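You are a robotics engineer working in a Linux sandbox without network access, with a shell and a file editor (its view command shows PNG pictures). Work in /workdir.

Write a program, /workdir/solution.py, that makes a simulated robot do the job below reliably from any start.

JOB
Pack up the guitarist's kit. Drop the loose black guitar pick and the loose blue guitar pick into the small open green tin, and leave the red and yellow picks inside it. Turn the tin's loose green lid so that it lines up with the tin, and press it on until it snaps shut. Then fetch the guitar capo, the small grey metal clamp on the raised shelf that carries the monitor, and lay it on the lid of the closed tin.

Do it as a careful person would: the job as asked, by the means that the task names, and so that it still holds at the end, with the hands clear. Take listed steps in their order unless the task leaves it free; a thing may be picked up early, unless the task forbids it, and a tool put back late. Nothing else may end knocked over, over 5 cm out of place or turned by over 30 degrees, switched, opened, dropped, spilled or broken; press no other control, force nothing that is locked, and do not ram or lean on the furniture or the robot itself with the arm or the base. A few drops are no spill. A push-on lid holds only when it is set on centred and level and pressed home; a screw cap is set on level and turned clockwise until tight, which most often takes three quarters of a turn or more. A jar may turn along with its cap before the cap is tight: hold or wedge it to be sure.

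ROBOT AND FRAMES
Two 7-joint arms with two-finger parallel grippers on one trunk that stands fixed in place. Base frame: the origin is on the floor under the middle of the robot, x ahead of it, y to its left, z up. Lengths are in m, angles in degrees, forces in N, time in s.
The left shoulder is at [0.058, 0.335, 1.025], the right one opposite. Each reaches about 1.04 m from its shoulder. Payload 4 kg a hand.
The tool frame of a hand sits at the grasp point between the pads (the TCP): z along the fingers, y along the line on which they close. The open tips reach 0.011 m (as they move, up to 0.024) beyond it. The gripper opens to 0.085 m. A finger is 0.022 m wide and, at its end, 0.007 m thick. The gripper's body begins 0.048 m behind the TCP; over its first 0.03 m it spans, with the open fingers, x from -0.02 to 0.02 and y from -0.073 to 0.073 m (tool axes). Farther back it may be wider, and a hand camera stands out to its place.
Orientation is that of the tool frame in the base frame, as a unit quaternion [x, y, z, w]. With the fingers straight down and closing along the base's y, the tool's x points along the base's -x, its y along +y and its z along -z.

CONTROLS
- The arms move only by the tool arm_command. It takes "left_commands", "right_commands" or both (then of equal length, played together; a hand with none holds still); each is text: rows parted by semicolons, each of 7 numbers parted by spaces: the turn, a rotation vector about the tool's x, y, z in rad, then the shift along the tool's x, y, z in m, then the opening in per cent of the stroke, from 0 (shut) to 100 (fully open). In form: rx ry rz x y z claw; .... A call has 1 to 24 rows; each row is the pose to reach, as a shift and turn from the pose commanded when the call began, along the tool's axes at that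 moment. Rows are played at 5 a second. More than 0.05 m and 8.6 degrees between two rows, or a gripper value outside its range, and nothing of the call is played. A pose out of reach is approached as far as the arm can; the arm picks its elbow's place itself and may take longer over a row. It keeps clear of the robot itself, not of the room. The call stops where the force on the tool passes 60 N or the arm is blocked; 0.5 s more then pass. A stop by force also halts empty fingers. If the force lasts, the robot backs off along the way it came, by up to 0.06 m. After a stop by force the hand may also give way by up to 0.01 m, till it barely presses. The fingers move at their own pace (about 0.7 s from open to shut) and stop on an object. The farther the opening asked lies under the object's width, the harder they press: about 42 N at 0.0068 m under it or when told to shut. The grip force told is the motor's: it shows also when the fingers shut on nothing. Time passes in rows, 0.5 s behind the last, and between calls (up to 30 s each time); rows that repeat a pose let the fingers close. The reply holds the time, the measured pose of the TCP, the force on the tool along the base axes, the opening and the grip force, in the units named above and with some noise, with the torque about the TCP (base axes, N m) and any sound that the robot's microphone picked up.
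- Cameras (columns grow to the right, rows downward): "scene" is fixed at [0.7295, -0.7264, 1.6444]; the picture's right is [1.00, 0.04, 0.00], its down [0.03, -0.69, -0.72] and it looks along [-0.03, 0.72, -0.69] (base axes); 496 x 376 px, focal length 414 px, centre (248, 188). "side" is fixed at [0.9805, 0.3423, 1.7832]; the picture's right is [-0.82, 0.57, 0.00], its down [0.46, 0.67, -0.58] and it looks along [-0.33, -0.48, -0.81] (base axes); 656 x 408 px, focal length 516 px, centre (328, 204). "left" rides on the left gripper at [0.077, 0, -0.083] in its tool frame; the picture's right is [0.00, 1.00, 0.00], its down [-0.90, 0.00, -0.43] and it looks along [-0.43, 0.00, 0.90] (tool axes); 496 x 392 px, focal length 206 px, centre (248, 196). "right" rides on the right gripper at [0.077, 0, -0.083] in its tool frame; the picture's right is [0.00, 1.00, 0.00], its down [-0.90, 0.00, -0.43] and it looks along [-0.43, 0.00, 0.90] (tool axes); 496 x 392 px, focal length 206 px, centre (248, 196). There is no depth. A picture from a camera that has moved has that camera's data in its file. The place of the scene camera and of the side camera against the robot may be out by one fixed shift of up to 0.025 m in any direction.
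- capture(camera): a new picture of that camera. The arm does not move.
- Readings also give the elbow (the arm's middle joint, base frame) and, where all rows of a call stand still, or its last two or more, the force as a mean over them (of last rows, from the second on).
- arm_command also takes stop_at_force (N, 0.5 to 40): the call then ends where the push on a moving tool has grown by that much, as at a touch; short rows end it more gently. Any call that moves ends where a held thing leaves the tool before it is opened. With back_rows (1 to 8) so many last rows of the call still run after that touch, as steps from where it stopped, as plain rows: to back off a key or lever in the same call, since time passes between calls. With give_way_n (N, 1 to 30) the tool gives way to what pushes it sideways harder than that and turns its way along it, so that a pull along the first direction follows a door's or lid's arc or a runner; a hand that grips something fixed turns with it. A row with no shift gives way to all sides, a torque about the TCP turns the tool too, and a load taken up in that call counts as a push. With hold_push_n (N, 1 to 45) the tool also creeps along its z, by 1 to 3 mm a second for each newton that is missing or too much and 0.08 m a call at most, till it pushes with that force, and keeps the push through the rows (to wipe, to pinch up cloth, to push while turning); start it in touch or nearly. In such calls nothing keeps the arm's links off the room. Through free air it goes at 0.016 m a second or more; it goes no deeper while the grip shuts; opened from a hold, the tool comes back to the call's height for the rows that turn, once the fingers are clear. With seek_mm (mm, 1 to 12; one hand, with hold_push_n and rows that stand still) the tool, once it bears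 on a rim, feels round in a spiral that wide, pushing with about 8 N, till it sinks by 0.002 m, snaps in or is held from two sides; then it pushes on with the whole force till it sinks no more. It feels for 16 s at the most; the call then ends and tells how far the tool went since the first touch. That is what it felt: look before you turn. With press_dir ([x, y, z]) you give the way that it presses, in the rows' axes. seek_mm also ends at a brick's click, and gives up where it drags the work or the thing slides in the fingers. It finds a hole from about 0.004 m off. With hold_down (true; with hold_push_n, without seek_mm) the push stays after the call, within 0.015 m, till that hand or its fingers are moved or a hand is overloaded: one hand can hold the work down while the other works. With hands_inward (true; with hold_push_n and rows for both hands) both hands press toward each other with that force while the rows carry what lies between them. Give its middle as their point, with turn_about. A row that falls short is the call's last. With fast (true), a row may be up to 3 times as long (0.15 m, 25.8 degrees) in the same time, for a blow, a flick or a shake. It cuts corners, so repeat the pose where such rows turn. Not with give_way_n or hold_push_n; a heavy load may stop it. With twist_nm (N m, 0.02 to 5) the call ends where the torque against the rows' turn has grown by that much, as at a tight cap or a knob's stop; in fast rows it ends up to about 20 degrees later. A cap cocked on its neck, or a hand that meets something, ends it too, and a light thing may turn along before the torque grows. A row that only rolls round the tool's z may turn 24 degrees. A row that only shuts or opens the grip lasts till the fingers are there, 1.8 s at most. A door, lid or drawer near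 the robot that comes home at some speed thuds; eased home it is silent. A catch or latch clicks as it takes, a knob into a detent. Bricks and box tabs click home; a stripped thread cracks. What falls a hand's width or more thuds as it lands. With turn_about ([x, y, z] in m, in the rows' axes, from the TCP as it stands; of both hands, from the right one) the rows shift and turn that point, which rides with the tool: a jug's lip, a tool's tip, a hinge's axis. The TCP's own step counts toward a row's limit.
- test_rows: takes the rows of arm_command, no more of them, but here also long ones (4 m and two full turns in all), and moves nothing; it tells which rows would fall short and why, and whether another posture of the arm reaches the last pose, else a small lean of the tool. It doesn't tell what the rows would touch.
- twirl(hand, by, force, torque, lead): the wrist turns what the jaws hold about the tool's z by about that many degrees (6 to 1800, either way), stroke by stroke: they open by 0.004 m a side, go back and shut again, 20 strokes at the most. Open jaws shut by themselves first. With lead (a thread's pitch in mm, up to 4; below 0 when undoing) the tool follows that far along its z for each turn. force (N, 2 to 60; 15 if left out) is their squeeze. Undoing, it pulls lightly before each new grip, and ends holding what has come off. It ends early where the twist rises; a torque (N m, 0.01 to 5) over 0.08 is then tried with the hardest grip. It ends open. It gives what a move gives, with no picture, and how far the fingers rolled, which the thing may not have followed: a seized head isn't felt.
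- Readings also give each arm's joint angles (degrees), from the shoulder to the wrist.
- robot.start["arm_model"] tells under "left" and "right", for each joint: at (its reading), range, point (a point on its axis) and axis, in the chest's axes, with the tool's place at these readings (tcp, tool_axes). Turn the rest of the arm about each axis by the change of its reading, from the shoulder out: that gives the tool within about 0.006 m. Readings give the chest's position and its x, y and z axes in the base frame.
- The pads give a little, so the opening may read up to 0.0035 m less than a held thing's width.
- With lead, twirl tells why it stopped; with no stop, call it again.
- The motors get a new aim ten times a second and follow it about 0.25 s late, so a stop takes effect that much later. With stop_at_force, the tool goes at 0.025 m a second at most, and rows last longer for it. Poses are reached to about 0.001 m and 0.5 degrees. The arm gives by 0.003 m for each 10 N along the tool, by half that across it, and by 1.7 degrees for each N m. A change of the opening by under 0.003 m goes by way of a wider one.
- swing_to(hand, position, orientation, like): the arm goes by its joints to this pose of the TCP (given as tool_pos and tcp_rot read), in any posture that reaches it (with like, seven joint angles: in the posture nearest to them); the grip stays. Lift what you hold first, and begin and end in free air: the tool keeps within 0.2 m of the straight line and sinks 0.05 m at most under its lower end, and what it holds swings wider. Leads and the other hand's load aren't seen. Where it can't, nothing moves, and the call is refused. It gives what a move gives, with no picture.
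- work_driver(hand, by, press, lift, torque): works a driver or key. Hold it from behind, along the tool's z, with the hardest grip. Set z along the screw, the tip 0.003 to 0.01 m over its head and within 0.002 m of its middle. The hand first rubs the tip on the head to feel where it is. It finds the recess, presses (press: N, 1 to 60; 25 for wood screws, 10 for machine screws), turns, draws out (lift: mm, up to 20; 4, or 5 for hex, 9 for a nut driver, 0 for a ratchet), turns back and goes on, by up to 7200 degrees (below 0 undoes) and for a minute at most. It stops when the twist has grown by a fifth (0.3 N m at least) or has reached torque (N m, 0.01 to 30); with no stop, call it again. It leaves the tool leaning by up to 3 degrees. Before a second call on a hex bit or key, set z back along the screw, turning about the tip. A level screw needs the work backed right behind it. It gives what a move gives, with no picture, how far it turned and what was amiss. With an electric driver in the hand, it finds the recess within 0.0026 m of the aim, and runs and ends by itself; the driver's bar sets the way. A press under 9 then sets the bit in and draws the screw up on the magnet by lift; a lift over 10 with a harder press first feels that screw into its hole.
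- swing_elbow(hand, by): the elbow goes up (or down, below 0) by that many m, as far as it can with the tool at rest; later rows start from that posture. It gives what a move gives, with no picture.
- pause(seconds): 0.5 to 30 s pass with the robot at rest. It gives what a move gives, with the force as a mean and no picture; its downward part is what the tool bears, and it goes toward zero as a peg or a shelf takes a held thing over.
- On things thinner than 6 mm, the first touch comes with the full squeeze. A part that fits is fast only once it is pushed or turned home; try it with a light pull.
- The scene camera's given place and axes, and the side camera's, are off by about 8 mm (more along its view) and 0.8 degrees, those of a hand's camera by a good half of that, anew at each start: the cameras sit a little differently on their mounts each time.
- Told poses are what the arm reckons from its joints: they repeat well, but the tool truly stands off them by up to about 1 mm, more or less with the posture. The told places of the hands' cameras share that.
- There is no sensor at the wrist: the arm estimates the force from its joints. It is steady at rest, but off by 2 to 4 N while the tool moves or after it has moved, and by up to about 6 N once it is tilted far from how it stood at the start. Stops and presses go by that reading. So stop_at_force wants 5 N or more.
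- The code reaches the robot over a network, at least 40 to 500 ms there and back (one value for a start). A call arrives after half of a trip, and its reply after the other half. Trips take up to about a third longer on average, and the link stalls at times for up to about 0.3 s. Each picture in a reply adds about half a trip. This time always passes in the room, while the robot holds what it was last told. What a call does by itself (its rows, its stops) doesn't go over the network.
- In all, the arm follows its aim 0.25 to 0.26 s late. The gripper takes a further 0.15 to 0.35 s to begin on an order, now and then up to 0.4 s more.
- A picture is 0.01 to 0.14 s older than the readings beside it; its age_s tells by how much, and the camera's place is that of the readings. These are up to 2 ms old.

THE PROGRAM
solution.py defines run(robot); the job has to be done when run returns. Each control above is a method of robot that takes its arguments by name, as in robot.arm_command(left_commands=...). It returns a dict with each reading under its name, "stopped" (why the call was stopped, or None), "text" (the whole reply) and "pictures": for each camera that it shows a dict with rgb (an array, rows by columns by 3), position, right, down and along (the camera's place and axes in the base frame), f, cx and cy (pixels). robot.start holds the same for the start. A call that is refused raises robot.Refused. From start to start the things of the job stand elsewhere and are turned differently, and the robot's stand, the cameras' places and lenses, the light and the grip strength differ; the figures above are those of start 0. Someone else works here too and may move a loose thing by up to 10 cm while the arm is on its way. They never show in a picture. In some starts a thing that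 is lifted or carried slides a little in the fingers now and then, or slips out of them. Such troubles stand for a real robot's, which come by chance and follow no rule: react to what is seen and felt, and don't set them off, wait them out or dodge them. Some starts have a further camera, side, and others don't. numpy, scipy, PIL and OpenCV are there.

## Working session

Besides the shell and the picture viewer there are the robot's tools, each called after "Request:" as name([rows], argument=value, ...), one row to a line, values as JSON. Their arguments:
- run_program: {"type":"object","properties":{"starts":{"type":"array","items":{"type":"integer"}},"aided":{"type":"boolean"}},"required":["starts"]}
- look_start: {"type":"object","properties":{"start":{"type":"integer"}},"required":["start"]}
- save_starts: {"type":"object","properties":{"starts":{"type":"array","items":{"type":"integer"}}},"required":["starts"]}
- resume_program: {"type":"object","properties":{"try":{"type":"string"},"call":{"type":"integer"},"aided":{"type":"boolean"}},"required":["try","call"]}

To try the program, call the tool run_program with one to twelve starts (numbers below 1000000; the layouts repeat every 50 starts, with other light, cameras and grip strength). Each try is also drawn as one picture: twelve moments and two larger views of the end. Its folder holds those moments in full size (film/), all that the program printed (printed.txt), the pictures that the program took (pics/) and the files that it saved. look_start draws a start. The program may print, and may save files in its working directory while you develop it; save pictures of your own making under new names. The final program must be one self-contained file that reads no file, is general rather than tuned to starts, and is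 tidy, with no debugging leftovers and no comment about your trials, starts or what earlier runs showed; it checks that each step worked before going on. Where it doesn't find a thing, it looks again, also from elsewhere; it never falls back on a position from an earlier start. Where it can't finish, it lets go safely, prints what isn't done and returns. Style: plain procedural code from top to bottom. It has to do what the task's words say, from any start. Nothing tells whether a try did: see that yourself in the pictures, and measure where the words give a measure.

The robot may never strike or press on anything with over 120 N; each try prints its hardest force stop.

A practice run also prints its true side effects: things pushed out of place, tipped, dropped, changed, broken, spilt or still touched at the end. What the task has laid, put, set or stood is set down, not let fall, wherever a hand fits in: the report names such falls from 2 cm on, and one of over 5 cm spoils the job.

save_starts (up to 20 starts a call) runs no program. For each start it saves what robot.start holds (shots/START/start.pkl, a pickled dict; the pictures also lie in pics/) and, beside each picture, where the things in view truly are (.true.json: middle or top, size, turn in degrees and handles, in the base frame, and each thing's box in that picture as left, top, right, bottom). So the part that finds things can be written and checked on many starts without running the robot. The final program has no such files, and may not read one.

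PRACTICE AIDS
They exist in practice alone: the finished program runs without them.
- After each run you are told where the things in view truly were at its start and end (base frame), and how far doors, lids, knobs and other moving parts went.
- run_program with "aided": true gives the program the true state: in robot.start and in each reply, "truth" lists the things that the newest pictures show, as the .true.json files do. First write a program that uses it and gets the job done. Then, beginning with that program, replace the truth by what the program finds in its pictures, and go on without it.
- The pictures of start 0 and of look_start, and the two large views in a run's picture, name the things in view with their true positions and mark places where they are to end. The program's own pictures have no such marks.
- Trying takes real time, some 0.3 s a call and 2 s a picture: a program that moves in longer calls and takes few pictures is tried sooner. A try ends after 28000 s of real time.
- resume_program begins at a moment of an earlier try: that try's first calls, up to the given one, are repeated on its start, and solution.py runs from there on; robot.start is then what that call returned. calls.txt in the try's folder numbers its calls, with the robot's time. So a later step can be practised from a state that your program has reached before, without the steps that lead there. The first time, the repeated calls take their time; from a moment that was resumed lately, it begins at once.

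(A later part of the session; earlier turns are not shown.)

```bash
cd /workdir && cat job.py
```

```text
# ---------------------------------------------------------------- looking

def snapshot(hand):
    reply = state['robot'].capture(camera=hand)
    state['truth'] = reply.get('truth')#DEBUG
    log_view(hand, reply['pictures'][hand], reply)#DEBUG
    return make_view(reply['pictures'][hand], tool_pose(hand), float(read(hand, 'finger_gap')))


def look(hand):
    return corrected(snapshot(hand), state[hand]['mount'], state[hand]['cast'])


def note(views):
    """Records where these views show the boxes and the loose picks; returns the names seen."""
    found = []
    for view in views:
        sightings = find_boxes(view)
        if state['loose']:
            sightings += find_picks(view, DESK + PICK_HEIGHT, WORK_AREA, 0.7)
        found += [(min(quality, 1.5) - apart(place, view['tool'][0]), name, place) for quality, name, place in sightings]
    seen = {name: best(found, name) for name in ('tin', state['cover']) if best(found, name) is not None}
    state['places'].update(seen)
    taken = state['keyboard'] + [(place, TIN) for name, place in state['places'].items() if name == 'tin']
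    on_desk = [sighting for sighting in found if all(outside(sighting[2], *box) > 0 for box in taken)]
    seen.update({name: best(on_desk, name) for name in state['loose'] if best(on_desk, name) is not None})
    state['places'].update(seen)
    report(seen)#DEBUG
    return list(seen)


def survey():
    """Looks over the desk with both hands, which also shows how each camera sits on its hand and how it tints."""
    views = []
    for hand in SHOULDER:
        own = []
        for x, y, az, lean in LOOKOUTS[:6]:
            if hand_for(y) == hand:
                travel(hand, np.array([x, y, LOOKOUT_HEIGHT]), az, lean, FULL_GAP)
                own.append(snapshot(hand))
        mount = fit_mount(own)
        cast = fit_cast([corrected(view, mount, 0) for view in own])
        state[hand].update(mount=mount, cast=cast)
        say('MOUNT', hand, mount, cast)#DEBUG
        views += [corrected(view, mount, cast) for view in own]
    state['keyboard'] = find_keyboard(views)
    note(views)
    say('KEYBOARD', state['keyboard'])#DEBUG


def hand_for(y):
    return 'left' if y > 0.1 else 'right'


def lookouts(near):
    """Views of the desk from one lookout after another, the nearest first."""
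    for x, y, az, lean in sorted(LOOKOUTS, key=lambda spot: apart((spot[0] + 0.1, spot[1]), near)):
        travel(hand_for(y), np.array([x, y, LOOKOUT_HEIGHT]), az, lean, FULL_GAP)
        yield look(hand_for(y))


def search(name):
    """Looks for a thing that isn't where it was thought to be; tells whether it was found."""
    say('SEARCH', name)#DEBUG
    near = state['places'].pop(name, (0.7, 0.1))
    return any(name in note([view]) for view in lookouts(near))


def known(name):
    return name in state['places'] or search(name)


def moved(place, before, period):
    return apart(place, before) > 0.008 or abs(place[2] - before[2]) > 0.01 or abs(wrap(place[3] - before[3], period)) > 10


def refit(view, name):
    """Measures a box anew near its known place, even if half hidden; tells whether it is there."""
    found = fit_box(view, name, state['places'][name], (0.01, 0.01, 0, 6), (0.002, 0.002, 1, 2), 0.35)
    state['places'].update({name: place for _, _, place in found})
    report({name: place for _, _, place in found})#DEBUG
    return bool(found)


# ---------------------------------------------------------------- picks

def pinch_pose(pick, way, flip, lean):
    """TCP and heading that put the fingertips' low corners on the desk at both ends of a pinch."""
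    turn, width, forward, left = PINCHES[way]
    az = pick[3] + turn + flip
    slope = np.tan(np.radians(lean))
    middle = pick[:3] + forward * unit(pick[3]) + left * unit(pick[3] + 90) - PICK_HEIGHT * UP
    return middle - 0.00035 * (1 + 1 / slope - slope) * unit(az) - toe(az, lean, width + 0.007), az


def plan_pinch(name, misses):
    """The hand, way, side and lean that reach the pick with most room; ways that missed cost more."""
    pick = state['places'][name]
    options = []
    for hand in SHOULDER:
        for way in range(len(PINCHES)):
            for flip in (-90, 90):
                for lean in (17, 23, 29, 35, 42, 49):
                    pos, az = pinch_pose(pick, way, flip, lean)
                    if reachable(hand, pos + 0.03 * UP, az, lean):
                        cost = (crowding(pos, az, lean, PINCHES[way][1] + 0.007, name) + (way > 0) + lean / 60
                                + abs(wrap(az - bearing(hand, pos))) / 120 + 0.2 * state[hand]['parked']
                                + 0.35 * misses.count((hand, way, flip)))
                        options.append((cost, hand, way, flip, lean))
    return min(options)[1:] if options else None


def holds_pick(hand):
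    return read(hand, 'finger_force') > 0.45


def topple(hand, pos):
    """Lays a pick flat that may have landed on its edge, where it hardly shows from above."""
    move(hand, pos + 0.012 * UP, gap=0.036, stop_at_force=8)
    for gap in (0.012, 0.036):
        move(hand, gap=gap, hold=2)


def pinch(name, plan, misses):
    """One try at lifting a pick by its rim; tells whether the hand holds it."""
    hand, way, flip, lean = plan
    expected, width = state['places'][name], PINCHES[way][1]
    pos, az = pinch_pose(expected, way, flip, lean)
    travel(hand, pos + 0.03 * UP, az, lean, 0.05)
    if name not in note([look(hand)]):
        if misses:
            topple(hand, pos)
        misses.append((hand, way, flip))
        search(name)
        return False
    if moved(state['places'][name], expected, 360):
        return False
    pos, az = pinch_pose(state['places'][name], way, flip, lean)
    pos = aim(hand, pos)
    move(hand, pos + 0.015 * UP, az, gap=width + 0.007, stop_at_force=8)
    if feel_down(hand, pos - 0.009 * UP) < 0.012:
        # A light squeeze holds the thin rim; a hard one rides over it.
        rise(hand, -0.0015, gap=width - (0.0015, 0.0019, 0.0012)[len(misses) % 3], hold=2)
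        rise(hand, 0.01, step=0.004)
        say('PINCH', name, plan, holds_pick(hand))#DEBUG
        if holds_pick(hand):
            return True
    misses.append((hand, way, flip))
    move(hand, gap=width + 0.007, hold=1)
    return False


def over_tin(hand, z):
    """A pose with the fingertips over the middle of the tin, as near to the present lean as reach allows."""
    tin = state['places']['tin']
    az = bearing(hand, tin)
    for lean in np.arange(state[hand]['lean'], 62, 3):
        pos = at_height(tin, z) - toe(az, lean, 0.024)
        if reachable(hand, pos + 0.02 * UP, az, lean):
            break
    return pos, az, lean


def bring_to_tin(hand):
    """Carries the held pick low to the tin and down into it; tells whether it got there."""
    rise(hand, 0.022, step=0.01)
    for _ in range(4):
        expected = state['places']['tin']
        avoid = state['keyboard'] + [(place, LID) for name, place in state['places'].items() if name == 'lid']
        if not carry_over_desk(hand, *over_tin(hand, DESK + 0.032), holds_pick, avoid):
            return False
        view = look(hand)
        if 'tin' not in note([view]) and not refit(view, 'tin'):
            carry(hand, state[hand]['pos'] - 0.06 * unit(state[hand]['az']), None, None, holds_pick)
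            if 'tin' not in note([look(hand)]):
                break
        elif apart(state['places']['tin'], expected) < 0.012:
            pos, az, lean = over_tin(hand, TIN_FLOOR + 0.007)
            return carry(hand, at_height(pos, state[hand]['pos'][2]), az, lean, holds_pick) and feel_down(hand, pos) < 0.008
    feel_down(hand, state[hand]['pos'] - 0.03 * UP)
    del state['places']['tin']
    return False


def seen_in_tin(view, name):
    found = find_picks(view, TIN_FLOOR + 0.003, around(state['places']['tin'], 0.045), 0.38)
    say('INTIN', [(round(float(q), 2), n) for q, n, _ in found])#DEBUG
    return any(colour == name and outside(place, state['places']['tin'], TIN) < -0.01 for _, colour, place in found)


def stow_pick(name):
    """Puts one loose pick into the tin; tells whether it is in there."""
    misses, let_go_inside = [], False
    for _ in range(30):
        if not (known('tin') and known(name)):
            return let_go_inside
        plan = plan_pinch(name, misses)
        if plan is None:
            return False
        hand = plan[0]
        if not pinch(name, plan, misses):
            continue
        let_go_inside = bring_to_tin(hand)
        say('CARRIED', name, let_go_inside)#DEBUG
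        move(hand, gap=state[hand]['gap'] + 0.008, hold=2)
        lift_clear(hand, DESK + 0.075)
        move(hand, gap=0.07, hold=1)
        for view in itertools.chain([look(hand)], lookouts(read(hand, 'tool_pos'))):
            on_desk = name in note([view])
            if (let_go_inside or not on_desk) and 'tin' in state['places'] and seen_in_tin(view, name):
                return True
            if on_desk:
                break
        else:
            return let_go_inside
    return False


# ---------------------------------------------------------------- lid

def lid_pose(place, toward, lean):
    """TCP and heading for jaws that span the width of a lid lying at this place."""
    az = facing(place, toward)
    back = min(0.008, 0.003 / np.tan(np.radians(lean)) - 0.003 * np.tan(np.radians(lean)))
    return place[:3] - (LID[2] - 0.001) * UP - back * unit(az) - toe(az, lean, LID[1]), az


def seat(tin):
    """The lid's place on a closed tin."""
    return np.array([tin[0], tin[1], CLOSED_TOP, tin[3]])


def plan_lid(tin):
    """The hand, the headings at the lid and at a tin standing here, and the lean with which both are reached."""
    lid, options = state['places']['lid'], []
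    for hand, lean, flip, tin_flip in itertools.product(SHOULDER, range(12, 53, 5), (0, 180), (0, 180)):
        pos, az = lid_pose(lid, lid[3] + flip, lean)
        end, end_az = lid_pose(seat(tin), tin[3] + tin_flip, lean)
        if reachable(hand, pos + 0.035 * UP, az, lean) and reachable(hand, end + [0.007, 0, 0.02], end_az, lean):
            cost = (crowding(pos, az, lean, 0.078, 'lid') + lean / 30
                    + max(0, 0.015 - clearance(end, end_az, lean, 0.078, FURNITURE)) * 200
                    + (abs(wrap(az - bearing(hand, pos))) + abs(wrap(end_az - bearing(hand, end)))) / 200)
            options.append((cost, hand, az, end_az, lean))
    return min(options)[1:] if options else None


def inspect(hand, name, pos, az, lean):
    """Looks at a box from a pose close to it, or else from farther off; tells whether it is where it was thought to be."""
    expected = state['places'][name]
    travel(hand, pos, az, lean, FULL_GAP)
    view = look(hand)
    if name in note([view]) or refit(view, name):
        return not moved(state['places'][name], expected, 180)
    if not search(name) or moved(state['places'][name], expected, 180):
        return False
    travel(hand, pos, az, lean, FULL_GAP)
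    return True


def wall_pose(tin, side, flip, lean):
    """TCP and heading for jaws astride the end wall that lies on this side of the tin."""
    side = facing(tin, side)
    return tin[:3] + (TIN[0] / 2 - 0.001) * unit(side) - 0.009 * UP - toe(side + flip, lean, 0), side + flip


def turned(tin, turn):
    return tin + [-abs(turn) * PULL, 0, 0, turn]


def plan_turning():
    """The least turn that brings the tin's long axis within reach, and the grip on an end wall for it."""
    tin, options = state['places']['tin'], []
    for turn in (sign * size for size in range(7, 23, 3) for sign in (1, -1)):
        if abs(state['turned'] + turn) > 23 or not plan_lid(turned(tin, turn - np.copysign(4, turn))):
            continue
        goal = turned(tin, turn)
        in_the_way = sum(max(0, 0.003 + overlap(goal, TIN, *box)) for box in state['keyboard'] + [(state['places']['lid'], LID)])
        for hand, side, flip, lean in itertools.product(SHOULDER, (tin[3], tin[3] + 180), (90, -90), range(20, 56, 5)):
            pos, az = wall_pose(tin, side, flip, lean)
            if reachable(hand, pos + 0.04 * UP, az, lean) and reachable(hand, *wall_pose(goal, side, flip, lean), lean):
                cost = abs(turn) / 10 + lean / 60 + 100 * in_the_way + crowding(pos, az, lean, 0.02, 'tin')
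                options.append((cost, turn, hand, side, flip, lean))
    return min(options)[1:] if options else None


def turn_tin(turn, hand, side, flip, lean):
    """Slides the tin round on the desk by its wall."""
    pos, az = wall_pose(state['places']['tin'], side, flip, lean)
    if not inspect(hand, 'tin', pos + 0.04 * UP, az, lean):
        return
    tin = state['places']['tin']
    pos, az = wall_pose(tin, side, flip, lean)
    pos = aim(hand, pos)
    move(hand, pos + 0.03 * UP, az, gap=0.02, hold=2)
    if feel_down(hand, pos) < 0.004:
        move(hand, gap=0, hold=2)
        move(hand, *wall_pose(turned(tin, turn), side, flip, lean), step=0.003, stop_at_force=10)
        move(hand, gap=0.016, hold=2)
    rise(hand, 0.04)
    inspect(hand, 'tin', state[hand]['pos'], state[hand]['az'], lean)
    state['turned'] += wrap(state['places'].get('tin', tin)[3] - tin[3], 180)


def holds_lid(hand):
    """Whether the jaws grip the lid; the tin is narrower."""
    return read(hand, 'finger_force') > 3 and read(hand, 'finger_gap') > 0.0635


def take_lid(hand, lid, az, lean):
    """Grips the lid across its width and lifts it; tells whether the hand holds it."""
    pos, az = lid_pose(lid, az, lean)
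    pos = aim(hand, pos)
    move(hand, pos + 0.015 * UP, az, gap=0.078, stop_at_force=8)
    state['lid_handled'] = True
    if feel_down(hand, pos) > 0.005:
        return False
    move(hand, gap=0.055, hold=2)
    level = pos[2] + CLOSED_TOP + 0.02 - lid[2]
    return holds_lid(hand) and carry(hand, at_height(state[hand]['pos'], level), az, lean, holds_lid, 0.01)


def held_lid(hand, view):
    """The place of the lid in the fingers, or None."""
    az, lean = state[hand]['az'], state[hand]['lean']
    guess = [*(read(hand, 'tool_pos') - lid_pose(np.array([0, 0, 0, az]), az, lean)[0]), az]
    lid = best(fit_box(view, 'lid', guess, (0.014, 0.014, 0.008, 4), (0.002, 0.002, 0.002, 2), 0.5), 'lid')
    report({'lid': lid})#DEBUG
    return lid


def bring_lid(hand, tin, az, lean):
    """Brings the held lid to just short of the tin; returns the lid's place if the tin is still there, else None."""
    pos, az = lid_pose(seat(tin), az, lean)
    back = next((back for back in (0.1, 0.085, 0.07) if free_desk(tin[:3] - back * unit(az))), 0.055)
    if not carry_over_desk(hand, pos + 0.02 * UP - back * unit(az), az, lean, holds_lid, state['keyboard']):
        return None
    view = look(hand)
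    lid = held_lid(hand, view)
    if lid is None:
        return None
    hide(view, to_pixels(view, rectangle(LID), lid[None]))
    if fit_box(view, 'tin', tin, (0.003, 0.003, 0, 2), (0.0015, 0.0015, 1, 1), 0.35):
        return lid
    seen = 'tin' in note([view]) or refit(view, 'tin')
    return lid if seen and not moved(state['places']['tin'], tin, 180) else None


def seat_lid(hand, lid, tin):
    """Puts the held lid on: tipped, it hooks a corner over the tin's, draws the tin into line and comes level."""
    arm = state[hand]
    az = facing(tin, arm['az'])
    lining_up = Rotation.from_rotvec(np.radians(wrap(tin[3] - lid[3], 180)) * UP)
    grip, axes = lining_up.apply(arm['pos'] - lid[:3]), lining_up.as_matrix() @ arm['axes']
    ahead, across = unit(az), unit(az + np.copysign(90, wrap(bearing(hand, tin) - az)))
    corner = -LID[0] / 2 * ahead - LID[1] / 2 * across - LID[2] * UP
    slope = np.cross(ahead / LID[0] + across / LID[1], UP) * 0.008
    poses = []
    for shift, up, tipped in HOOKING:
        tip = Rotation.from_rotvec(tipped * slope)
        point = at_height(tin[:3] + corner, tin[2]) + (shift * (ahead + across) + up * UP) / 1000
        poses.append((point + tip.apply(grip - corner), tip.as_matrix() @ axes))
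    if not carry(hand, poses[0][0], az, arm['lean'], holds_lid, 0.02):
        return False
    play(hand, poses, stop_at_force=9)
    feel_down(hand, at_height(arm['pos'], CLOSED_TOP - 0.002 + grip[2]))
    state['places']['tin'] = tin + [*(HOOKING[-1][0] - 1) * (ahead + across) / 1000, 0]
    return holds_lid(hand)


def let_go(hand):
    move(hand, gap=min(FULL_GAP, read(hand, 'finger_gap') + 0.016), hold=2)
    lift_clear(hand, DESK + 0.07)


def set_aside(hand, holds):
    """Lays what the hand still holds on the nearest free part of the desk, and lifts the hand away."""
    arm = state[hand]
    boxes = [place for name, place in state['places'].items() if 'tin' in name]
    spots = [spot for spot in desk_grid(arm['pos'][2]) if free_desk(spot) and all(apart(spot, box) > 0.125 for box in boxes)
             and reachable(hand, spot, arm['az'], arm['lean'])]
    if holds(hand) and spots:
        carry(hand, min(spots, key=lambda spot: apart(spot, arm['pos'])), None, None, holds)
    if holds(hand):
        feel_down(hand, at_height(arm['pos'], DESK))
    let_go(hand)


def press_lid(hand):
    """Presses the seated lid home with the shut fingertips on its middle."""
    az, lean = state[hand]['az'], state[hand]['lean']
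    pos = seat(state['places']['tin'])[:3] - toe(az, lean, 0)
    move(hand, gap=0, hold=2)
    move(hand, aim(hand, pos) + 0.012 * UP, az, lean, stop_at_force=8)
    feel_down(hand, at_height(state[hand]['pos'], pos[2] - 0.002))
    for push in (25, 38):
        if not state['snapped']:
            move(hand, hold=7, hold_push_n=push, press_dir=(state[hand]['axes'].T @ -UP).tolist())
    # A push leaves the commanded pose deeper than the measured one, by an amount that only shows in free air.
    rise(hand, 0.05, hold=2)
    adopt(hand, *tool_pose(hand))


def put_lid_on(hand, lid_az, tin_az, lean):
    """One try at closing the tin. A lid that lies or leans on the tin is only laid on the desk again."""
    lid, tin = state['places']['lid'], state['places']['tin']
    flat = lid[2] < DESK + LID[2] + 0.004 and overlap(lid, LID, tin, TIN) < 0.005 and apart(lid, tin) > 0.03
    pos, az = lid_pose(seat(tin), tin_az, lean)
    # Measured from the pose in which the lid will go on, the camera's errors cancel.
    if flat and not inspect(hand, 'tin', pos + 0.018 * UP, az, lean):
        return
    pos, az = lid_pose(lid, lid_az, lean)
    if not inspect(hand, 'lid', pos + 0.035 * UP, az, lean):
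        return
    lid, tin = state['places']['lid'], state['places']['tin']
    if not flat and apart(lid, tin) > 0.03:
        lid = lid + [*(0.015 * unit(facing(lid, heading_to(tin, lid))) - 0.008 * UP), 0]
    lid = bring_lid(hand, tin, tin_az, lean) if take_lid(hand, lid, lid_az, lean) and flat else None
    if lid is not None and seat_lid(hand, lid, tin):
        move(hand, gap=0.078, hold=2)
        rise(hand, 0.03)
        if not state['snapped']:
            press_lid(hand)
        say('SNAP', state['snapped'])#DEBUG
    else:
        set_aside(hand, holds_lid)
    if not state['snapped']:
        state['places']['lid'] = state[hand]['pos']
        search('lid')


def close_tin():
    """Puts the lid on the tin and presses it home; tells whether it snapped and is seen shut."""
    state['snapped'] = False
    for _ in range(12):
        if not (known('lid') and known('tin')):
            return False
        plan = plan_lid(state['places']['tin'])
        say('LID', plan)#DEBUG
        if plan is None:
            turning = plan_turning()
            say('NUDGE', turning)#DEBUG
            if turning is None:
                return False
            turn_tin(*turning)
            continue
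        put_lid_on(*plan)
        if state['snapped']:
            hand, _, az, lean = plan
            state.update(cover='closed tin', places={'closed tin': seat(state['places']['tin'])})
            pos, az = lid_pose(state['places']['closed tin'], az, lean)
            inspect(hand, 'closed tin', pos + 0.03 * UP, az, lean)
            return 'closed tin' in state['places']
    return False


# ---------------------------------------------------------------- capo

def capo_pose(capo, flip, lean):
    """TCP and heading for jaws that span the length of the capo's bar or, a quarter turn on, the capo's width."""
    az = capo[3] + flip
    middle, span = (-CAPO_MIDDLE, BAR[0]) if flip % 180 == 0 else (-0.0025, CAPO_WIDTH)
    pos = capo[:3] - (BAR[2] - 0.002) * UP + middle * unit(capo[3]) - toe(az, lean, span)
    while min(clearance(pos, az, lean, gap, state['keyboard']) for gap in (span, FULL_GAP)) < 0.002:
        pos = pos + 0.001 * UP
    return pos, az


def holds_capo(hand):
    return read(hand, 'finger_force') > 3 and read(hand, 'finger_gap') > 0.035


def capo_on(lid, heading):
    return np.array([lid[0], lid[1], CLOSED_TOP + BAR[2], heading])


def plan_laying(hand, flip, lean):
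    """Cost and heading at which this grip lays the capo on the lid, lengthwise if reach allows; or None."""
    lid, options = state['places']['closed tin'], []
    for heading in range(-180, 180, 10):
        pos, az = capo_pose(capo_on(lid, heading), flip, lean)
        if reachable(hand, pos + 0.035 * UP, az, lean):
            cost = abs(wrap(heading + 90 - lid[3], 180)) / 100 + (wrap(az - bearing(hand, pos)) / 50) ** 2
            options.append((cost + max(0, 0.015 - clearance(pos, az, lean, FULL_GAP, FURNITURE)) * 200, heading))
    return min(options) if options else None


def plan_capo(capo, misses):
    """The hand, side and lean with which the capo can be both lifted and laid on the lid; grips that missed cost more."""
    options = []
    leans = (55, 62) if capo[2] > SHELF else (20, 30, 40, 50, 58)
    for hand, flip, lean in itertools.product(SHOULDER, (0, 90, 180, 270), leans):
        pos, az = capo_pose(capo, flip, lean)
        laying = reachable(hand, pos + 0.03 * UP, az, lean) and plan_laying(hand, flip, lean)
        if laying:
            cost = (crowding(pos, az, lean, FULL_GAP, None) + abs(wrap(az - bearing(hand, pos))) / 120 + laying[0] / 3
                    + (lean > 55) + 1.5 * misses.count(flip))
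            options.append((cost, hand, flip, lean))
    return min(options)[1:] if options else None


def capo_on_shelf(view):
    return best(find_capo(view, SHELF + BAR[2], SHELF_AREA), 'capo')


def capo_below(view, area):
    """The place of a capo that lies on the closed tin or, within an area, on the desk or the keyboard; or None."""
    found = find_capo(view, CLOSED_TOP + BAR[2], around(state['places']['closed tin'], 0.04)) + find_capo(view, DESK + BAR[2], area)
    found += [sighting for sighting in find_capo(view, KEYS + BAR[2], area) if on_keys(sighting[2], 0.01)]
    return best([sighting for sighting in found if sum(apart(sighting[2], place) < 0.015 for place in state['no_capo']) < 2], 'capo')


def search_capo(near):
    """Looks for the capo round a point: on the shelf if the point is that high, then on the desk."""
    say('SEARCH capo', near)#DEBUG
    if near[2] > SHELF:
        for x, y in SHELF_LOOKOUTS:
            travel('right', np.array([x, y, SHELF + 0.085]), 0, 55, FULL_GAP)
            capo = capo_on_shelf(look('right'))
            if capo is not None:
                return capo
    for view in lookouts(near):
        capo = capo_below(view, WHOLE_DESK)
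        if capo is not None:
            return capo
    return None


def take_capo(capo, plan, misses):
    """Grips the capo and lifts it. Returns the place at which it was last seen, or None, and whether it is held."""
    hand, flip, lean = plan
    pos, az = capo_pose(capo, flip, lean)
    travel(hand, pos + 0.03 * UP - 0.015 * unit(az), az, lean, FULL_GAP)
    seen = capo_on_shelf(look(hand)) if capo[2] > SHELF else capo_below(look(hand), around(capo, 0.12))
    report({'capo': seen})#DEBUG
    if seen is None:
        state['no_capo'].append(capo)
    elif moved(seen, capo, 360):
        return seen, False
    else:
        pos, az = capo_pose(seen, flip, lean)
        pos = aim(hand, pos)
        move(hand, pos + 0.022 * UP, az, stop_at_force=8)
        if feel_down(hand, pos) < 0.006:
            move(hand, gap=0.055 if flip % 180 == 0 else 0.03, hold=2)
            if carry(hand, state[hand]['pos'] + 0.012 * UP, az, lean, holds_capo, 0.005):
                return seen, True
        move(hand, gap=FULL_GAP, hold=2)
        rise(hand, 0.025)
    misses.append(flip)
    return seen, False


def bring_capo(hand, flip, lean):
    """Carries the held capo to the closed tin and lowers it onto the lid; tells whether it rests there."""
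    arm = state[hand]
    level = capo_pose(capo_on((0, 0), 0), flip, lean)[0][2] + 0.028
    if arm['pos'][2] > SHELF and not carry(hand, np.array([0.84, *arm['pos'][1:]]), 0, lean, holds_capo):
        return False
    if not carry(hand, at_height(arm['pos'], level), None, lean, holds_capo):
        return False
    for _ in range(4):
        expected, laying = state['places']['closed tin'], plan_laying(hand, flip, lean)
        if laying is None:
            return False
        pos, az = capo_pose(capo_on(expected, laying[1]), flip, lean)
        if not carry_over_desk(hand, at_height(pos - 0.1 * unit(az), level), az, lean, holds_capo, state['keyboard']):
            return False
        view = look(hand)
        if 'closed tin' not in note([view]) and not refit(view, 'closed tin'):
            carry(hand, arm['pos'] - 0.07 * unit(az), az, lean, holds_capo)
            if 'closed tin' not in note([look(hand)]):
                return False
        if apart(state['places']['closed tin'], expected) < 0.012:
            pos = pos + at_height(state['places']['closed tin'] - expected, 0)
            if not carry(hand, at_height(pos, level), az, lean, holds_capo):
                return False
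            # A drooping capo touches early and is levelled by the next push.
            for _ in range(3):
                if feel_down(hand, pos - 0.006 * UP) < 0.01:
                    break
            return holds_capo(hand)
    return False


def lay_capo():
    """Fetches the capo and lays it on the lid; tells whether it is seen lying there."""
    capo, misses = search_capo(np.array([0.9, -0.3, SHELF + BAR[2]])), []
    for _ in range(16):
        plan = None if capo is None else plan_capo(capo, misses)
        say('CAPO', capo, plan)#DEBUG
        if plan is None:
            return False
        hand = plan[0]
        capo, held = take_capo(capo, plan, misses)
        laid = held and bring_capo(*plan)
        if held: say('LAID', laid)#DEBUG
        if laid:
            let_go(hand)
            capo = capo_below(look(hand), around(state['places']['closed tin'], 0.12))
        elif held:
            capo, tin_missed = None, holds_capo(hand)
            set_aside(hand, holds_capo)
            if tin_missed and not search('closed tin'):
                return False
        if capo is None:
            capo = search_capo(read(hand, 'tool_pos'))
        report({'capo': capo})#DEBUG
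        if laid and capo is not None and capo[2] > CLOSED_TOP and apart(capo, state['places']['closed tin']) < 0.016:
            return True
    return False


# ---------------------------------------------------------------- the job

def pack(todo):
    """Takes the steps in their order, and strikes each off the list once it is seen to be done."""
    survey()
    for name in ('black', 'blue'):
        if stow_pick(name):
            state['loose'].remove(name)
            state['places'].pop(name, None)
            todo.remove(f'{name} pick into the tin')
    if not state['loose'] and close_tin():
        todo.remove('lid pressed on')
        if lay_capo():
            todo.remove('capo on the lid')


def run(robot):
    state.update(robot=robot, reply=robot.start, places={}, keyboard=[], loose=['black', 'blue'],
                 cover='lid', lid_handled=False, snapped=False, turned=0, no_capo=[])
    for hand in SHOULDER:
        state[hand] = {'gap': FULL_GAP, 'parked': False}
        adopt(hand, *tool_pose(hand))
    todo = ['black pick into the tin', 'blue pick into the tin', 'lid pressed on', 'capo on the lid']
    try:
        pack(todo)
    except robot.Refused as refusal:
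        print('The robot refused a call:', refusal)
        for hand in filter(holds_pick, SHOULDER):
            set_aside(hand, holds_pick)
    finally: dump()#DEBUG
    for hand in SHOULDER:
        park(hand)
    print('Not done: ' + ', '.join(todo) if todo else 'Done.')
```

```bash
cd /workdir && cat seeing.py; cat fake.py; cat build.sh exp.sh
```

```text
# ---------------------------------------------------------------- pictures

def make_view(picture, tool, gap):
    """A picture as brightness, greenness and blueness, with its camera in the frame of the tool."""
    red, green, blue = np.log(picture['rgb'].astype(np.float32) + 8).transpose(2, 0, 1)
    axes = np.column_stack([picture['right'], picture['down'], picture['along']])
    return {'image': np.dstack([(red + green + blue) / 3, green - red, blue - green]), 'hidden': 0, 'smooth': {},
            'f': picture['f'], 'centre': np.array([picture['cx'], picture['cy']]) - 0.5, 'tool': tool, 'gap': gap,
            'eye': tool[1].T @ (np.array(picture['position']) - tool[0]), 'axes': tool[1].T @ axes}


def project(view, points):
    """Pixels of points given in the tool frame."""
    rel = (points - view['eye']) @ view['axes']
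    return view['centre'] + view['f'] * rel[..., :2] / np.maximum(rel[..., 2:], 0.001)


def to_pixels(view, points, places):
    """Pixels of a thing's points (along it, to its left and maybe up) for each of several places."""
    x, y, z, heading = (column.reshape(-1, *[1] * (points.ndim - 1)) for column in np.transpose(places))
    cos, sin = np.cos(np.radians(heading)), np.sin(np.radians(heading))
    along, left, up = points[..., 0], points[..., 1], points[..., 2:].sum(axis=-1)
    world = np.stack([x + cos * along - sin * left, y + sin * along + cos * left, z + up], axis=-1)
    return project(view, (world - view['tool'][0]) @ view['tool'][1])


def sample(view, pixels, blur):
    """The smoothed picture at these pixels; NaN where it shows nothing."""
    if blur not in view['smooth']:
        view['smooth'][blur] = cv2.GaussianBlur(view['image'], (0, 0), blur) + view['hidden']
    flat = np.clip(pixels, -9, 9999).reshape(len(pixels), -1, 2).astype(np.float32)
    values = cv2.remap(view['smooth'][blur], flat, None, cv2.INTER_LINEAR, borderValue=(np.nan,) * 3)
    return values.reshape(*pixels.shape[:-1], 3)


def hide(view, pixels):
    """Leaves the area spanned by these pixels out of a view."""
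    hull = cv2.convexHull(np.round(pixels).astype(np.int32).reshape(-1, 2))
    covered = cv2.dilate(cv2.fillConvexPoly(np.zeros(view['image'].shape[:2], np.uint8), hull, 1), np.ones((5, 5)))
    view.update(hidden=view['hidden'] + np.where(covered, np.nan, 0).astype(np.float32)[..., None], smooth={})


def hide_gripper(view):
    tip, half = tip_length(view['gap']), view['gap'] / 2
    pad = [(x, half + out, tip - back) for x in (-0.011, 0.011) for out, back in ((0, 0), (0.008, 0), (0.015, 0.009), (0, 0.038), (0.02, 0.038))]
    links = [(x, y, z) for x in (-0.014, 0.02) for y, z in ((half + 0.002, tip - 0.036), (half + 0.031, tip - 0.038), (0.074, -0.07), (0.005, -0.09))]
    body = [(x, y, z) for x, z in ((0.02, -0.055), (0.04, -0.08)) for y in (0, 0.04)]
    for part in (pad, links, body):
        for side in (-1, 1):
            hide(view, project(view, np.array(part) * [1, side, 1]))


def pieces(corners, length):
    """Cuts the line through these corners into pieces of about this length."""
    cuts = [np.linspace(a, b, 1 + max(1, round(np.linalg.norm(b - a) / length))) for a, b in zip(corners, corners[1:])]
    return np.concatenate([np.stack([cut[:-1], cut[1:]], axis=1) for cut in cuts])


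def edge_steps(view, ends, blur):
    """Colour on the left minus colour on the right of line pieces, given by their ends in pixels."""
    along = ends[..., 1:, :] - ends[..., :1, :]
    left = along[..., ::-1] * [1, -1] / (np.linalg.norm(along, axis=-1, keepdims=True) + 1e-9) * max(1, blur)
    line = ends[..., :1, :] + along * np.linspace(0.1, 0.9, 5)[:, None]
    return (sample(view, line + left, blur) - sample(view, line - left, blur)).mean(axis=-2)


def any_contrast(steps):
    return np.linalg.norm(steps * [10, 20, 10], axis=-1)


def green_contrast(steps):
    return np.maximum(steps[..., 1], 0) * 30


def box_contrast(steps):
    """Mostly green against the ground; where the metal mirrors the desk, any edge has to do."""
    return green_contrast(steps) + any_contrast(steps) / 3


def edge_score(strengths):
    return np.nan_to_num(np.log1p(strengths ** 2), nan=0.7).mean(axis=-1)


def best_fit(score, middle, spans, steps):
    """The numbers that score best: a grid on the blurred picture, then ever finer ones on the sharp picture."""
    steps = np.array(steps, float)
    counts = np.round(np.array(spans) / steps)
    for blur in (1.6, 0.8, 0.8, 0.8, 0.8, 0.8):
        lines = [mid + step * np.arange(-count, count + 1) for mid, step, count in zip(middle, steps, counts)]
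        grid = np.stack(np.meshgrid(*lines), axis=-1).reshape(-1, len(lines))
        scores = np.concatenate([score(grid[first:first + 2000], blur) for first in range(0, len(grid), 2000)])
        middle, steps, counts = grid[scores.argmax()], steps * 0.5, np.minimum(counts, 2)
    return middle


def pad_edges(gap):
    """The visible edges of the finger pads, in the tool frame."""
    edges = (((10.4, 7, 0.8), (10.4, 1.5, 0.8), 3), ((8, 0, 0.8), (-8, 0, 0.8), 8), ((-10.4, 0, 4), (-10.4, 0, 34), 8),
             ((10.4, 7.7, 3), (10.4, 7.7, 34), 11), ((10.4, 2.2, 3), (10.4, 2.2, 34), 11))
    millimetres = np.concatenate([pieces(np.array([a, b]), length) for a, b, length in edges])
    one = millimetres * [0.001, 0.001, -0.001] + [0, gap / 2, tip_length(gap)]
    return np.concatenate([one, one * [1, -1, 1]])


def fit_mount(views):
    """Shift and roll of a hand's camera on its mount, from where the finger pads appear."""
    def score(mounts, blur):
        total = 0
        for view in views:
            pixels = project(view, pad_edges(view['gap']) - mounts[:, None, None, :3]) - view['centre']
            pixels += np.radians(mounts[:, 3, None, None, None]) * pixels[..., ::-1] * [1, -1]
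            total += edge_score(np.linalg.norm(8 * edge_steps(view, view['centre'] + pixels, blur), axis=-1))
        return total
    rough = best_fit(score, np.zeros(4), (0.016, 0.016, 0.018, 0), (0.0012, 0.0012, 0.002, 1))
    return best_fit(score, rough, (0.002, 0.002, 0.003, 1.6), (0.001, 0.001, 0.0015, 0.8))


def fit_cast(views):
    """The colour cast of a hand's camera, from the wood of the desk."""
    colours = np.concatenate([from_above(view, DESK, ((0.52, 0.9), (-0.05, 0.32)))[1] for view in views])
    return np.float32([0, *(np.nanmedian(colours[..., 1:], axis=(0, 1)) - WOOD)])


def corrected(view, mount, cast):
    """The view as a camera without these faults would give it, with the gripper left out."""
    turn = Rotation.from_rotvec([0, 0, np.radians(mount[3])]).as_matrix()
    view = dict(view, eye=view['eye'] + mount[:3], axes=view['axes'] @ turn, image=view['image'] - cast)
    hide_gripper(view)
    return view


# ---------------------------------------------------------------- finding things

def rectangle(size):
    return pieces(np.array([(1, 1), (-1, 1), (-1, -1), (1, -1), (1, 1)]) * size[:2] / 2, 0.008)


def pick_outline():
    arcs = (((0.0096, 0), 0.0031, (-66, 0, 66)), ((-0.0088, 0.0072), 0.0039, (66, 123, 180)), ((-0.0088, -0.0072), 0.0039, (180, 237, 294)))
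    corners = [middle + 1.06 * radius * unit(angle)[:2] for middle, radius, angles in arcs for angle in angles]
    return pieces(np.array(corners + corners[:1]), 0.006)


def capo_outline(upright):
    """Edges of the capo's bar, frame and blocks. Overturned, it shows its whole frame and lies aslant on a block."""
    lines = [([(-7, 33), (-7, -31), (-3, -35.5), (3, -35.5), (7, -31), (7, 33), (5, 35.5), (-5, 35.5), (-7, 33)], 0 if upright else -16)]
    if upright:
        lines += [([(9, -36.5), (22, -36.5), (31, -32), (36, -23)], -6), ([(12, -28), (24, -27)], -6),
                  ([(37, 28), (41, 0)], -6), ([(27, 28), (31, 0)], -6), ([(25, 29), (39, 29), (39, 44), (25, 44), (25, 29)], 2),
                  ([(20, -18), (36, -18), (36, -2), (20, -2), (20, -18)], 7)]
    else:
        lines += [([(9, -36.5), (22, -36.5), (31, -32), (36, -23), (41, 0), (36, 28)], -8),
                  ([(12, -28), (22, -28), (27, -22), (31, 0), (27, 28)], -8), ([(23, 29), (23, 44), (35, 44)], -8)]
    edges = np.concatenate([pieces(np.array([(*corner, up) for corner in corners]) / 1000, 0.012) for corners, up in lines])
    if not upright:
        edges = (edges + [0, 0, BAR[2]]) * [1, -1, -1] @ Rotation.from_euler('y', 21, degrees=True).as_matrix() + 0.003 * UP
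    return edges - [CAPO_MIDDLE, 0, 0]


def silhouette(view, outline, height, places):
    """An upright thing's outline in pixels: its top edge, or its foot where a wall shows."""
    top, foot = to_pixels(view, outline, places), to_pixels(view, outline, places - np.array([0, 0, height, 0]))
    along, down = top[..., 1, :] - top[..., 0, :], foot[..., 0, :] - top[..., 0, :]
    return np.where((along[..., 0] * down[..., 1] > along[..., 1] * down[..., 0])[..., None, None], foot, top)


def fit_outline(view, outline, height, contrast, guess, spans, steps):
    """The place near the guess where the outline lies best on edges, and the colour steps along it."""
    def steps_at(places, blur):
        return edge_steps(view, silhouette(view, outline, height, places), blur)
    place = best_fit(lambda places, blur: edge_score(contrast(steps_at(places, blur))), guess, spans, steps)
    return place, steps_at(place[None], 1.6)[0]


def from_above(view, z, area):
    """The view on a level plane: grid points (x, y) over the area and their colours."""
    points = np.stack(np.meshgrid(np.arange(*area[0], CELL), np.arange(*area[1], CELL), indexing='ij'), axis=-1)
    return points, sample(view, to_pixels(view, points, [[0, 0, z, 0]])[0], 0.8)


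def blurred(values, reach):
    """Local mean of a map over what is known of it."""
    known = cv2.GaussianBlur(np.isfinite(values).astype(np.float32), (0, 0), reach / CELL)
    return cv2.GaussianBlur(np.nan_to_num(values).astype(np.float32), (0, 0), reach / CELL) / np.maximum(known, 0.2)


def peaks(points, strength, least, spacing, count):
    """What a grid holds at the highest local maxima of a map."""
    strength = np.nan_to_num(strength).astype(np.float32)
    top = (strength >= cv2.dilate(strength, np.ones((round(2 * spacing / CELL) + 1,) * 2))) & (strength > least)
    return points[top][np.argsort(-strength[top])[:count]]


def colours_at(view, points, place):
    """The colours of those points of a thing that can be seen."""
    colours = sample(view, to_pixels(view, points, place[None]), 0.8).reshape(-1, 3)
    return colours[np.isfinite(colours[:, 0])]


def sharp_edges(view, outline, place):
    return any_contrast(edge_steps(view, to_pixels(view, outline, place[None]), 0.8))[0]


def find_picks(view, z, area, least):
    """The black and blue picks that a view shows at this height, as (quality, name, place)."""
    outline, found = pick_outline(), []
    points, colours = from_above(view, z, area)
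    spots = (blurred(colours, 0.003) - blurred(colours, 0.011)) * np.isfinite(colours)
    for seed in [seed for cue in (-spots[..., 0], spots[..., 1] + spots[..., 2]) for seed in peaks(points, cue, 0.08, 0.009, 40)]:
        place, steps = fit_outline(view, outline, 0, any_contrast, [*seed, z, 0], (0.006, 0.006, 0, 60), (0.002, 0.002, 1, 12))
        if np.mean(any_contrast(steps) > 0.7) < 0.7:
            continue
        # The outline nearly repeats every third of a turn about its centroid.
        turned = [place + [*(0.0026 * (unit(place[3] + turn) - unit(place[3]))), turn] for turn in (0, 120, -120)]
        fits = [fit_outline(view, outline, 0, any_contrast, guess, (0.002, 0.002, 0, 8), (0.001, 0.001, 1, 4)) for guess in turned]
        place, steps = max(fits, key=lambda fit: edge_score(sharp_edges(view, outline, fit[0])))
        inside, around = (colours_at(view, np.multiply.outer(scales, outline), place) for scales in ((0.2, 0.45, 0.7), (1.5, 1.7)))
        if np.isnan(steps).mean() > 0.15 or min(len(inside), len(around)) < 10 or not area[0][0] < place[0] < area[0][1]:
            continue
        colour, ground = np.median(inside, axis=0), np.median(around, axis=0)
        unevenness = np.percentile(any_contrast(inside - colour), 80) + np.median(any_contrast(around - ground))
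        quality = np.nanpercentile(any_contrast(steps), 15) / (unevenness + 0.3)
        if colour[1] > 0.15 or (colour[0] > ground[0] and colour[2] > 0):
            found.append((quality, 'blue', place))
        elif colour[1] > -0.35 and colour[2] > -0.55 and colour[0] < ground[0] + 0.1:
            found.append((quality, 'black', place))
    return [pick for pick in found if pick[0] > least]


def fit_box(view, name, guess, spans, steps, least_seen, slope=(0, 0)):
    """The green box near a guess, as a list of one (quality, name, place) or of none."""
    outline = rectangle(SIZES[name])
    place, steps = fit_outline(view, np.dstack([outline, outline @ slope]), SIZES[name][2], box_contrast, guess, spans, steps)
    seen, good, green = np.isfinite(steps[:, 1]).mean(), (box_contrast(steps) > 1.3).mean(), (green_contrast(steps) > 1.3).mean()
    return [(good, name, place)] if seen > least_seen and good > 0.84 * seen and green > 0.55 * seen else []


def find_boxes(view):
    """The open tin, told by its red and yellow picks, and the lid or the closed tin."""
    points, colours = from_above(view, DESK + 0.012, np.add(WORK_AREA, (-0.06, 0.02)))
    known = np.isfinite(colours[..., 1])
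    if known.mean() < 0.01:
        return []
    vivid = blurred(np.maximum(-colours[..., 1], -colours[..., 2]), 0.003) > 0.55
    green = blurred(colours[..., 1], 0.002) > np.percentile(colours[known, 1], 35) + 0.13
    found = []
    for seed in peaks(points, blurred(known & (green | vivid), 0.018), 0.45, 0.03, 6):
        name = 'tin' if (known & vivid)[np.linalg.norm(points - seed, axis=-1) < 0.038].any() else state['cover']
        box = fit_box(view, name, [*seed, DESK + SIZES[name][2], 0], (0.024, 0.024, 0, 90), (0.003, 0.003, 1, 5), 0.65)
        if not box and state['cover'] == 'lid' and state['lid_handled']:
            for z, slope in LID_RESTS:
                box += fit_box(view, 'lid', [*seed, DESK + z, 0], (0.032, 0.032, 0, 90), (0.004, 0.004, 1, 6), 0.65, slope)
        found += box
    return found


def key_patches(view):
    """The points (x, y) of each large bluish and busy patch on the desk."""
    points, colours = from_above(view, KEYS, WORK_AREA)
    busy = blurred(abs(colours[..., 0] - blurred(colours[..., 0], 0.004)), 0.008) > 0.13
    keys = busy & (blurred(colours[..., 2], 0.004) > -0.05) & (blurred(colours[..., 1], 0.004) < 0.04)
    count, labels = cv2.connectedComponents(cv2.morphologyEx(keys.astype(np.uint8), cv2.MORPH_OPEN, np.ones((21, 21))))
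    patches = [points[labels == label] for label in range(1, count)]
    return [patch for patch in patches if len(patch) * CELL ** 2 > 0.006]


def find_keyboard(views):
    """The keyboard, of which the left end shows, as a list of one (place, size) or of none."""
    patches = [patch for view in views for patch in key_patches(view)]
    if not patches:
        return []
    patch = max(patches, key=len)
    (near, _), (far, left) = patch.min(axis=0), patch.max(axis=0)
    return [(np.array([(near + far) / 2, left - KEYBOARD_LENGTH / 2, KEYS, 0]), (far - near, KEYBOARD_LENGTH))]


def outline_guesses(view, outline, plain, z, area):
    """Places where an outline lies on edges and the plain points lie on none, out of a whole area and all headings."""
    points, colours = from_above(view, z, area)
    slope_x, slope_y = np.gradient(cv2.GaussianBlur(colours, (0, 0), 0.7), axis=(0, 1))
    edges = [np.log1p(np.minimum(any_contrast(2 * (slope_y * x - slope_x * y)), 3) ** 2) for x, y, _ in map(unit, range(0, 180, 10))]
    edges = [np.pad(cv2.GaussianBlur(np.nan_to_num(edge, nan=0.7).astype(np.float32), (0, 0), 0.8), 45) for edge in edges]
    rows, columns = points.shape[:2]
    totals = np.zeros((72, rows, columns), np.float32)
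    for turn, total in enumerate(totals):
        axes = np.array([unit(5 * turn)[:2], unit(5 * turn + 90)[:2]])
        terms = [((a + b) / 2, np.degrees(np.arctan2(*(b - a)[::-1])), 1) for a, b in outline[..., :2] @ axes]
        for point, direction, weight in terms + [(point, 5 * turn, -1) for point in plain @ axes]:
            row, column = np.round(point / CELL).astype(int) + 45
            total += weight * edges[round(direction / 10) % 18][row:row + rows, column:column + columns]
    places = np.dstack([points, np.full((rows, columns), z), 5 * totals.argmax(axis=0)])
    return peaks(places, totals.max(axis=0), 0.85 * len(outline), 0.008, 16)


def find_capo(view, z, area):
    """The capo with its bar's top at this height, below the shelf either side up; its heading is from the bar to the frame."""
    bar = np.array([(across - CAPO_MIDDLE, along) for across in (-0.003, 0, 0.003) for along in np.linspace(-0.028, 0.028, 29)])
    dim, found = np.median(view['image'][..., 0]) - 0.6, []
    for upright in (True,) if z > SHELF else (True, False):
        outline = capo_outline(upright)
        lever = np.linspace((0.0165, 0, -0.006), (0.0125, 0.028, -0.006), 15) * ([1, 1, 1] if upright else [1, -1, -1.2])
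        for guess in outline_guesses(view, outline, bar[29:58:2], z, area):
            place, _ = fit_outline(view, outline, 0, any_contrast, guess, (0.004, 0.004, 0, 4), (0.002, 0.002, 1, 2))
            colours, on_lever = colours_at(view, bar, place), colours_at(view, lever, place)
            if len(colours) < 40 or len(on_lever) < 4:
                continue
            grey = np.median(colours, axis=0)
            smooth = np.percentile(abs(np.diff(colours[:, 0])), 80) < 0.2 and abs(np.diff(on_lever[:, 0])).mean() < 0.123
            just_keys = on_keys(place, 0.01) and (grey[0] < dim or np.median(on_lever[:, 2]) > 0.15)
            quality = edge_score(np.minimum(sharp_edges(view, outline, place), 3))
            if quality > 1.52 and smooth and -0.2 < grey[1] < 0.01 and grey[2] > -0.3 and not just_keys:
                found.append((quality + 0.1 * upright, 'capo', place))
    return found


def best(found, name):
    """The place of the surest sighting of a thing, or None."""
    sightings = [sighting for sighting in found if sighting[1] == name]
    return max(sightings, key=lambda sighting: sighting[0])[2] if sightings else None
import pickle,sys
np.set_printoptions(precision=4,suppress=True,linewidth=200)
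LOG=[]; TXT=open('trace.txt','w')
def say(*a): print(*a,file=TXT,flush=True)
def trace(hand,goal,options):
    r=state['reply']; ax=goal[1]; az=np.degrees(np.arctan2(ax[0,1],-ax[1,1])); goal=np.array([*goal[0],az,np.degrees(np.arctan2(ax[:,2]@unit(az),-ax[2,2]))])
    if r.get('truth'): state['truth']=r['truth']
    extra=[l for l in r['text'].split('\n') if not l.startswith(('left','right','chest','time','stopped'))]
    st=r['stopped'] and ('TOUCH' if 'as much as was asked' in r['stopped'] else r['stopped'][:110])
    say('  %s t=%.0f'%(hand[0],r['time']),goal[:3],'%.0f %.0f'%tuple(goal[3:]),'err',((read(hand,'tool_pos')-goal[:3])*1000).round(1),'F',r[hand+'_force'],'g',r[hand+'_finger_gap'],r[hand+'_finger_force'],st or '',extra or '',{k:v for k,v in options.items() if k!='press_dir'} or '','J',[round(a) for a in r[hand+'_joint angles']])
def log_view(hand,picture,reply):
    if 'heard' in reply.get('text',''): say('CAPTURE HEARD',reply['text'])
    f=sys._getframe(2); tag=f.f_code.co_name
    if tag=='look': tag=f.f_back.f_code.co_name
    LOG.append(dict(pic=picture,hand=hand,tag=tag,gap=float(read(hand,'finger_gap')),force=float(read(hand,'finger_force')),pose=tool_pose(hand),truth=state.get('truth'),mount=state[hand].get('mount'),cast=state[hand].get('cast'),places={k:v.copy() for k,v in state['places'].items()}))
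    say('LOOK',len(LOG)-1,hand,tag)
def report(seen):
    for n,p in seen.items():
        msg=''
        ts=[t for t in state.get('truth') or [] if t['name']=={'tin':'pick tin','lid':'tin lid','closed tin':'tin lid','capo':'guitar capo'}.get(n,'guitar pick')]
        if ts and p is not None:
            t=min(ts,key=lambda t:apart(t['centre'],p)); pick=t['name']=='guitar pick'
            msg='off %s z %.1f turn %.1f tilt %s'%(((p[:2]-t['centre'][:2])*1000).round(1),(p[2]-t['foot_top_z'][1])*1000,wrap(p[3]-t['yaw']+(90 if pick else -90),360 if pick or n=='capo' else 180),t['tilt'])
        say('   saw',n,p,msg)
def dump(): pickle.dump(LOG,open('log.pkl','wb'))
#!/bin/sh
cd /workdir
if [ "$1" = final ]; then cat motion.py seeing.py job.py | grep -v '#DEBUG$' | sed 's/#FINAL //' > solution.py
else cat motion.py fake.py seeing.py job.py > solution.py; fi
python3 -m py_compile solution.py && wc -l solution.py
#!/bin/sh
cd /workdir; cat motion.py fake.py seeing.py job.py $1 > solution.py; python3 -m py_compile solution.py
```

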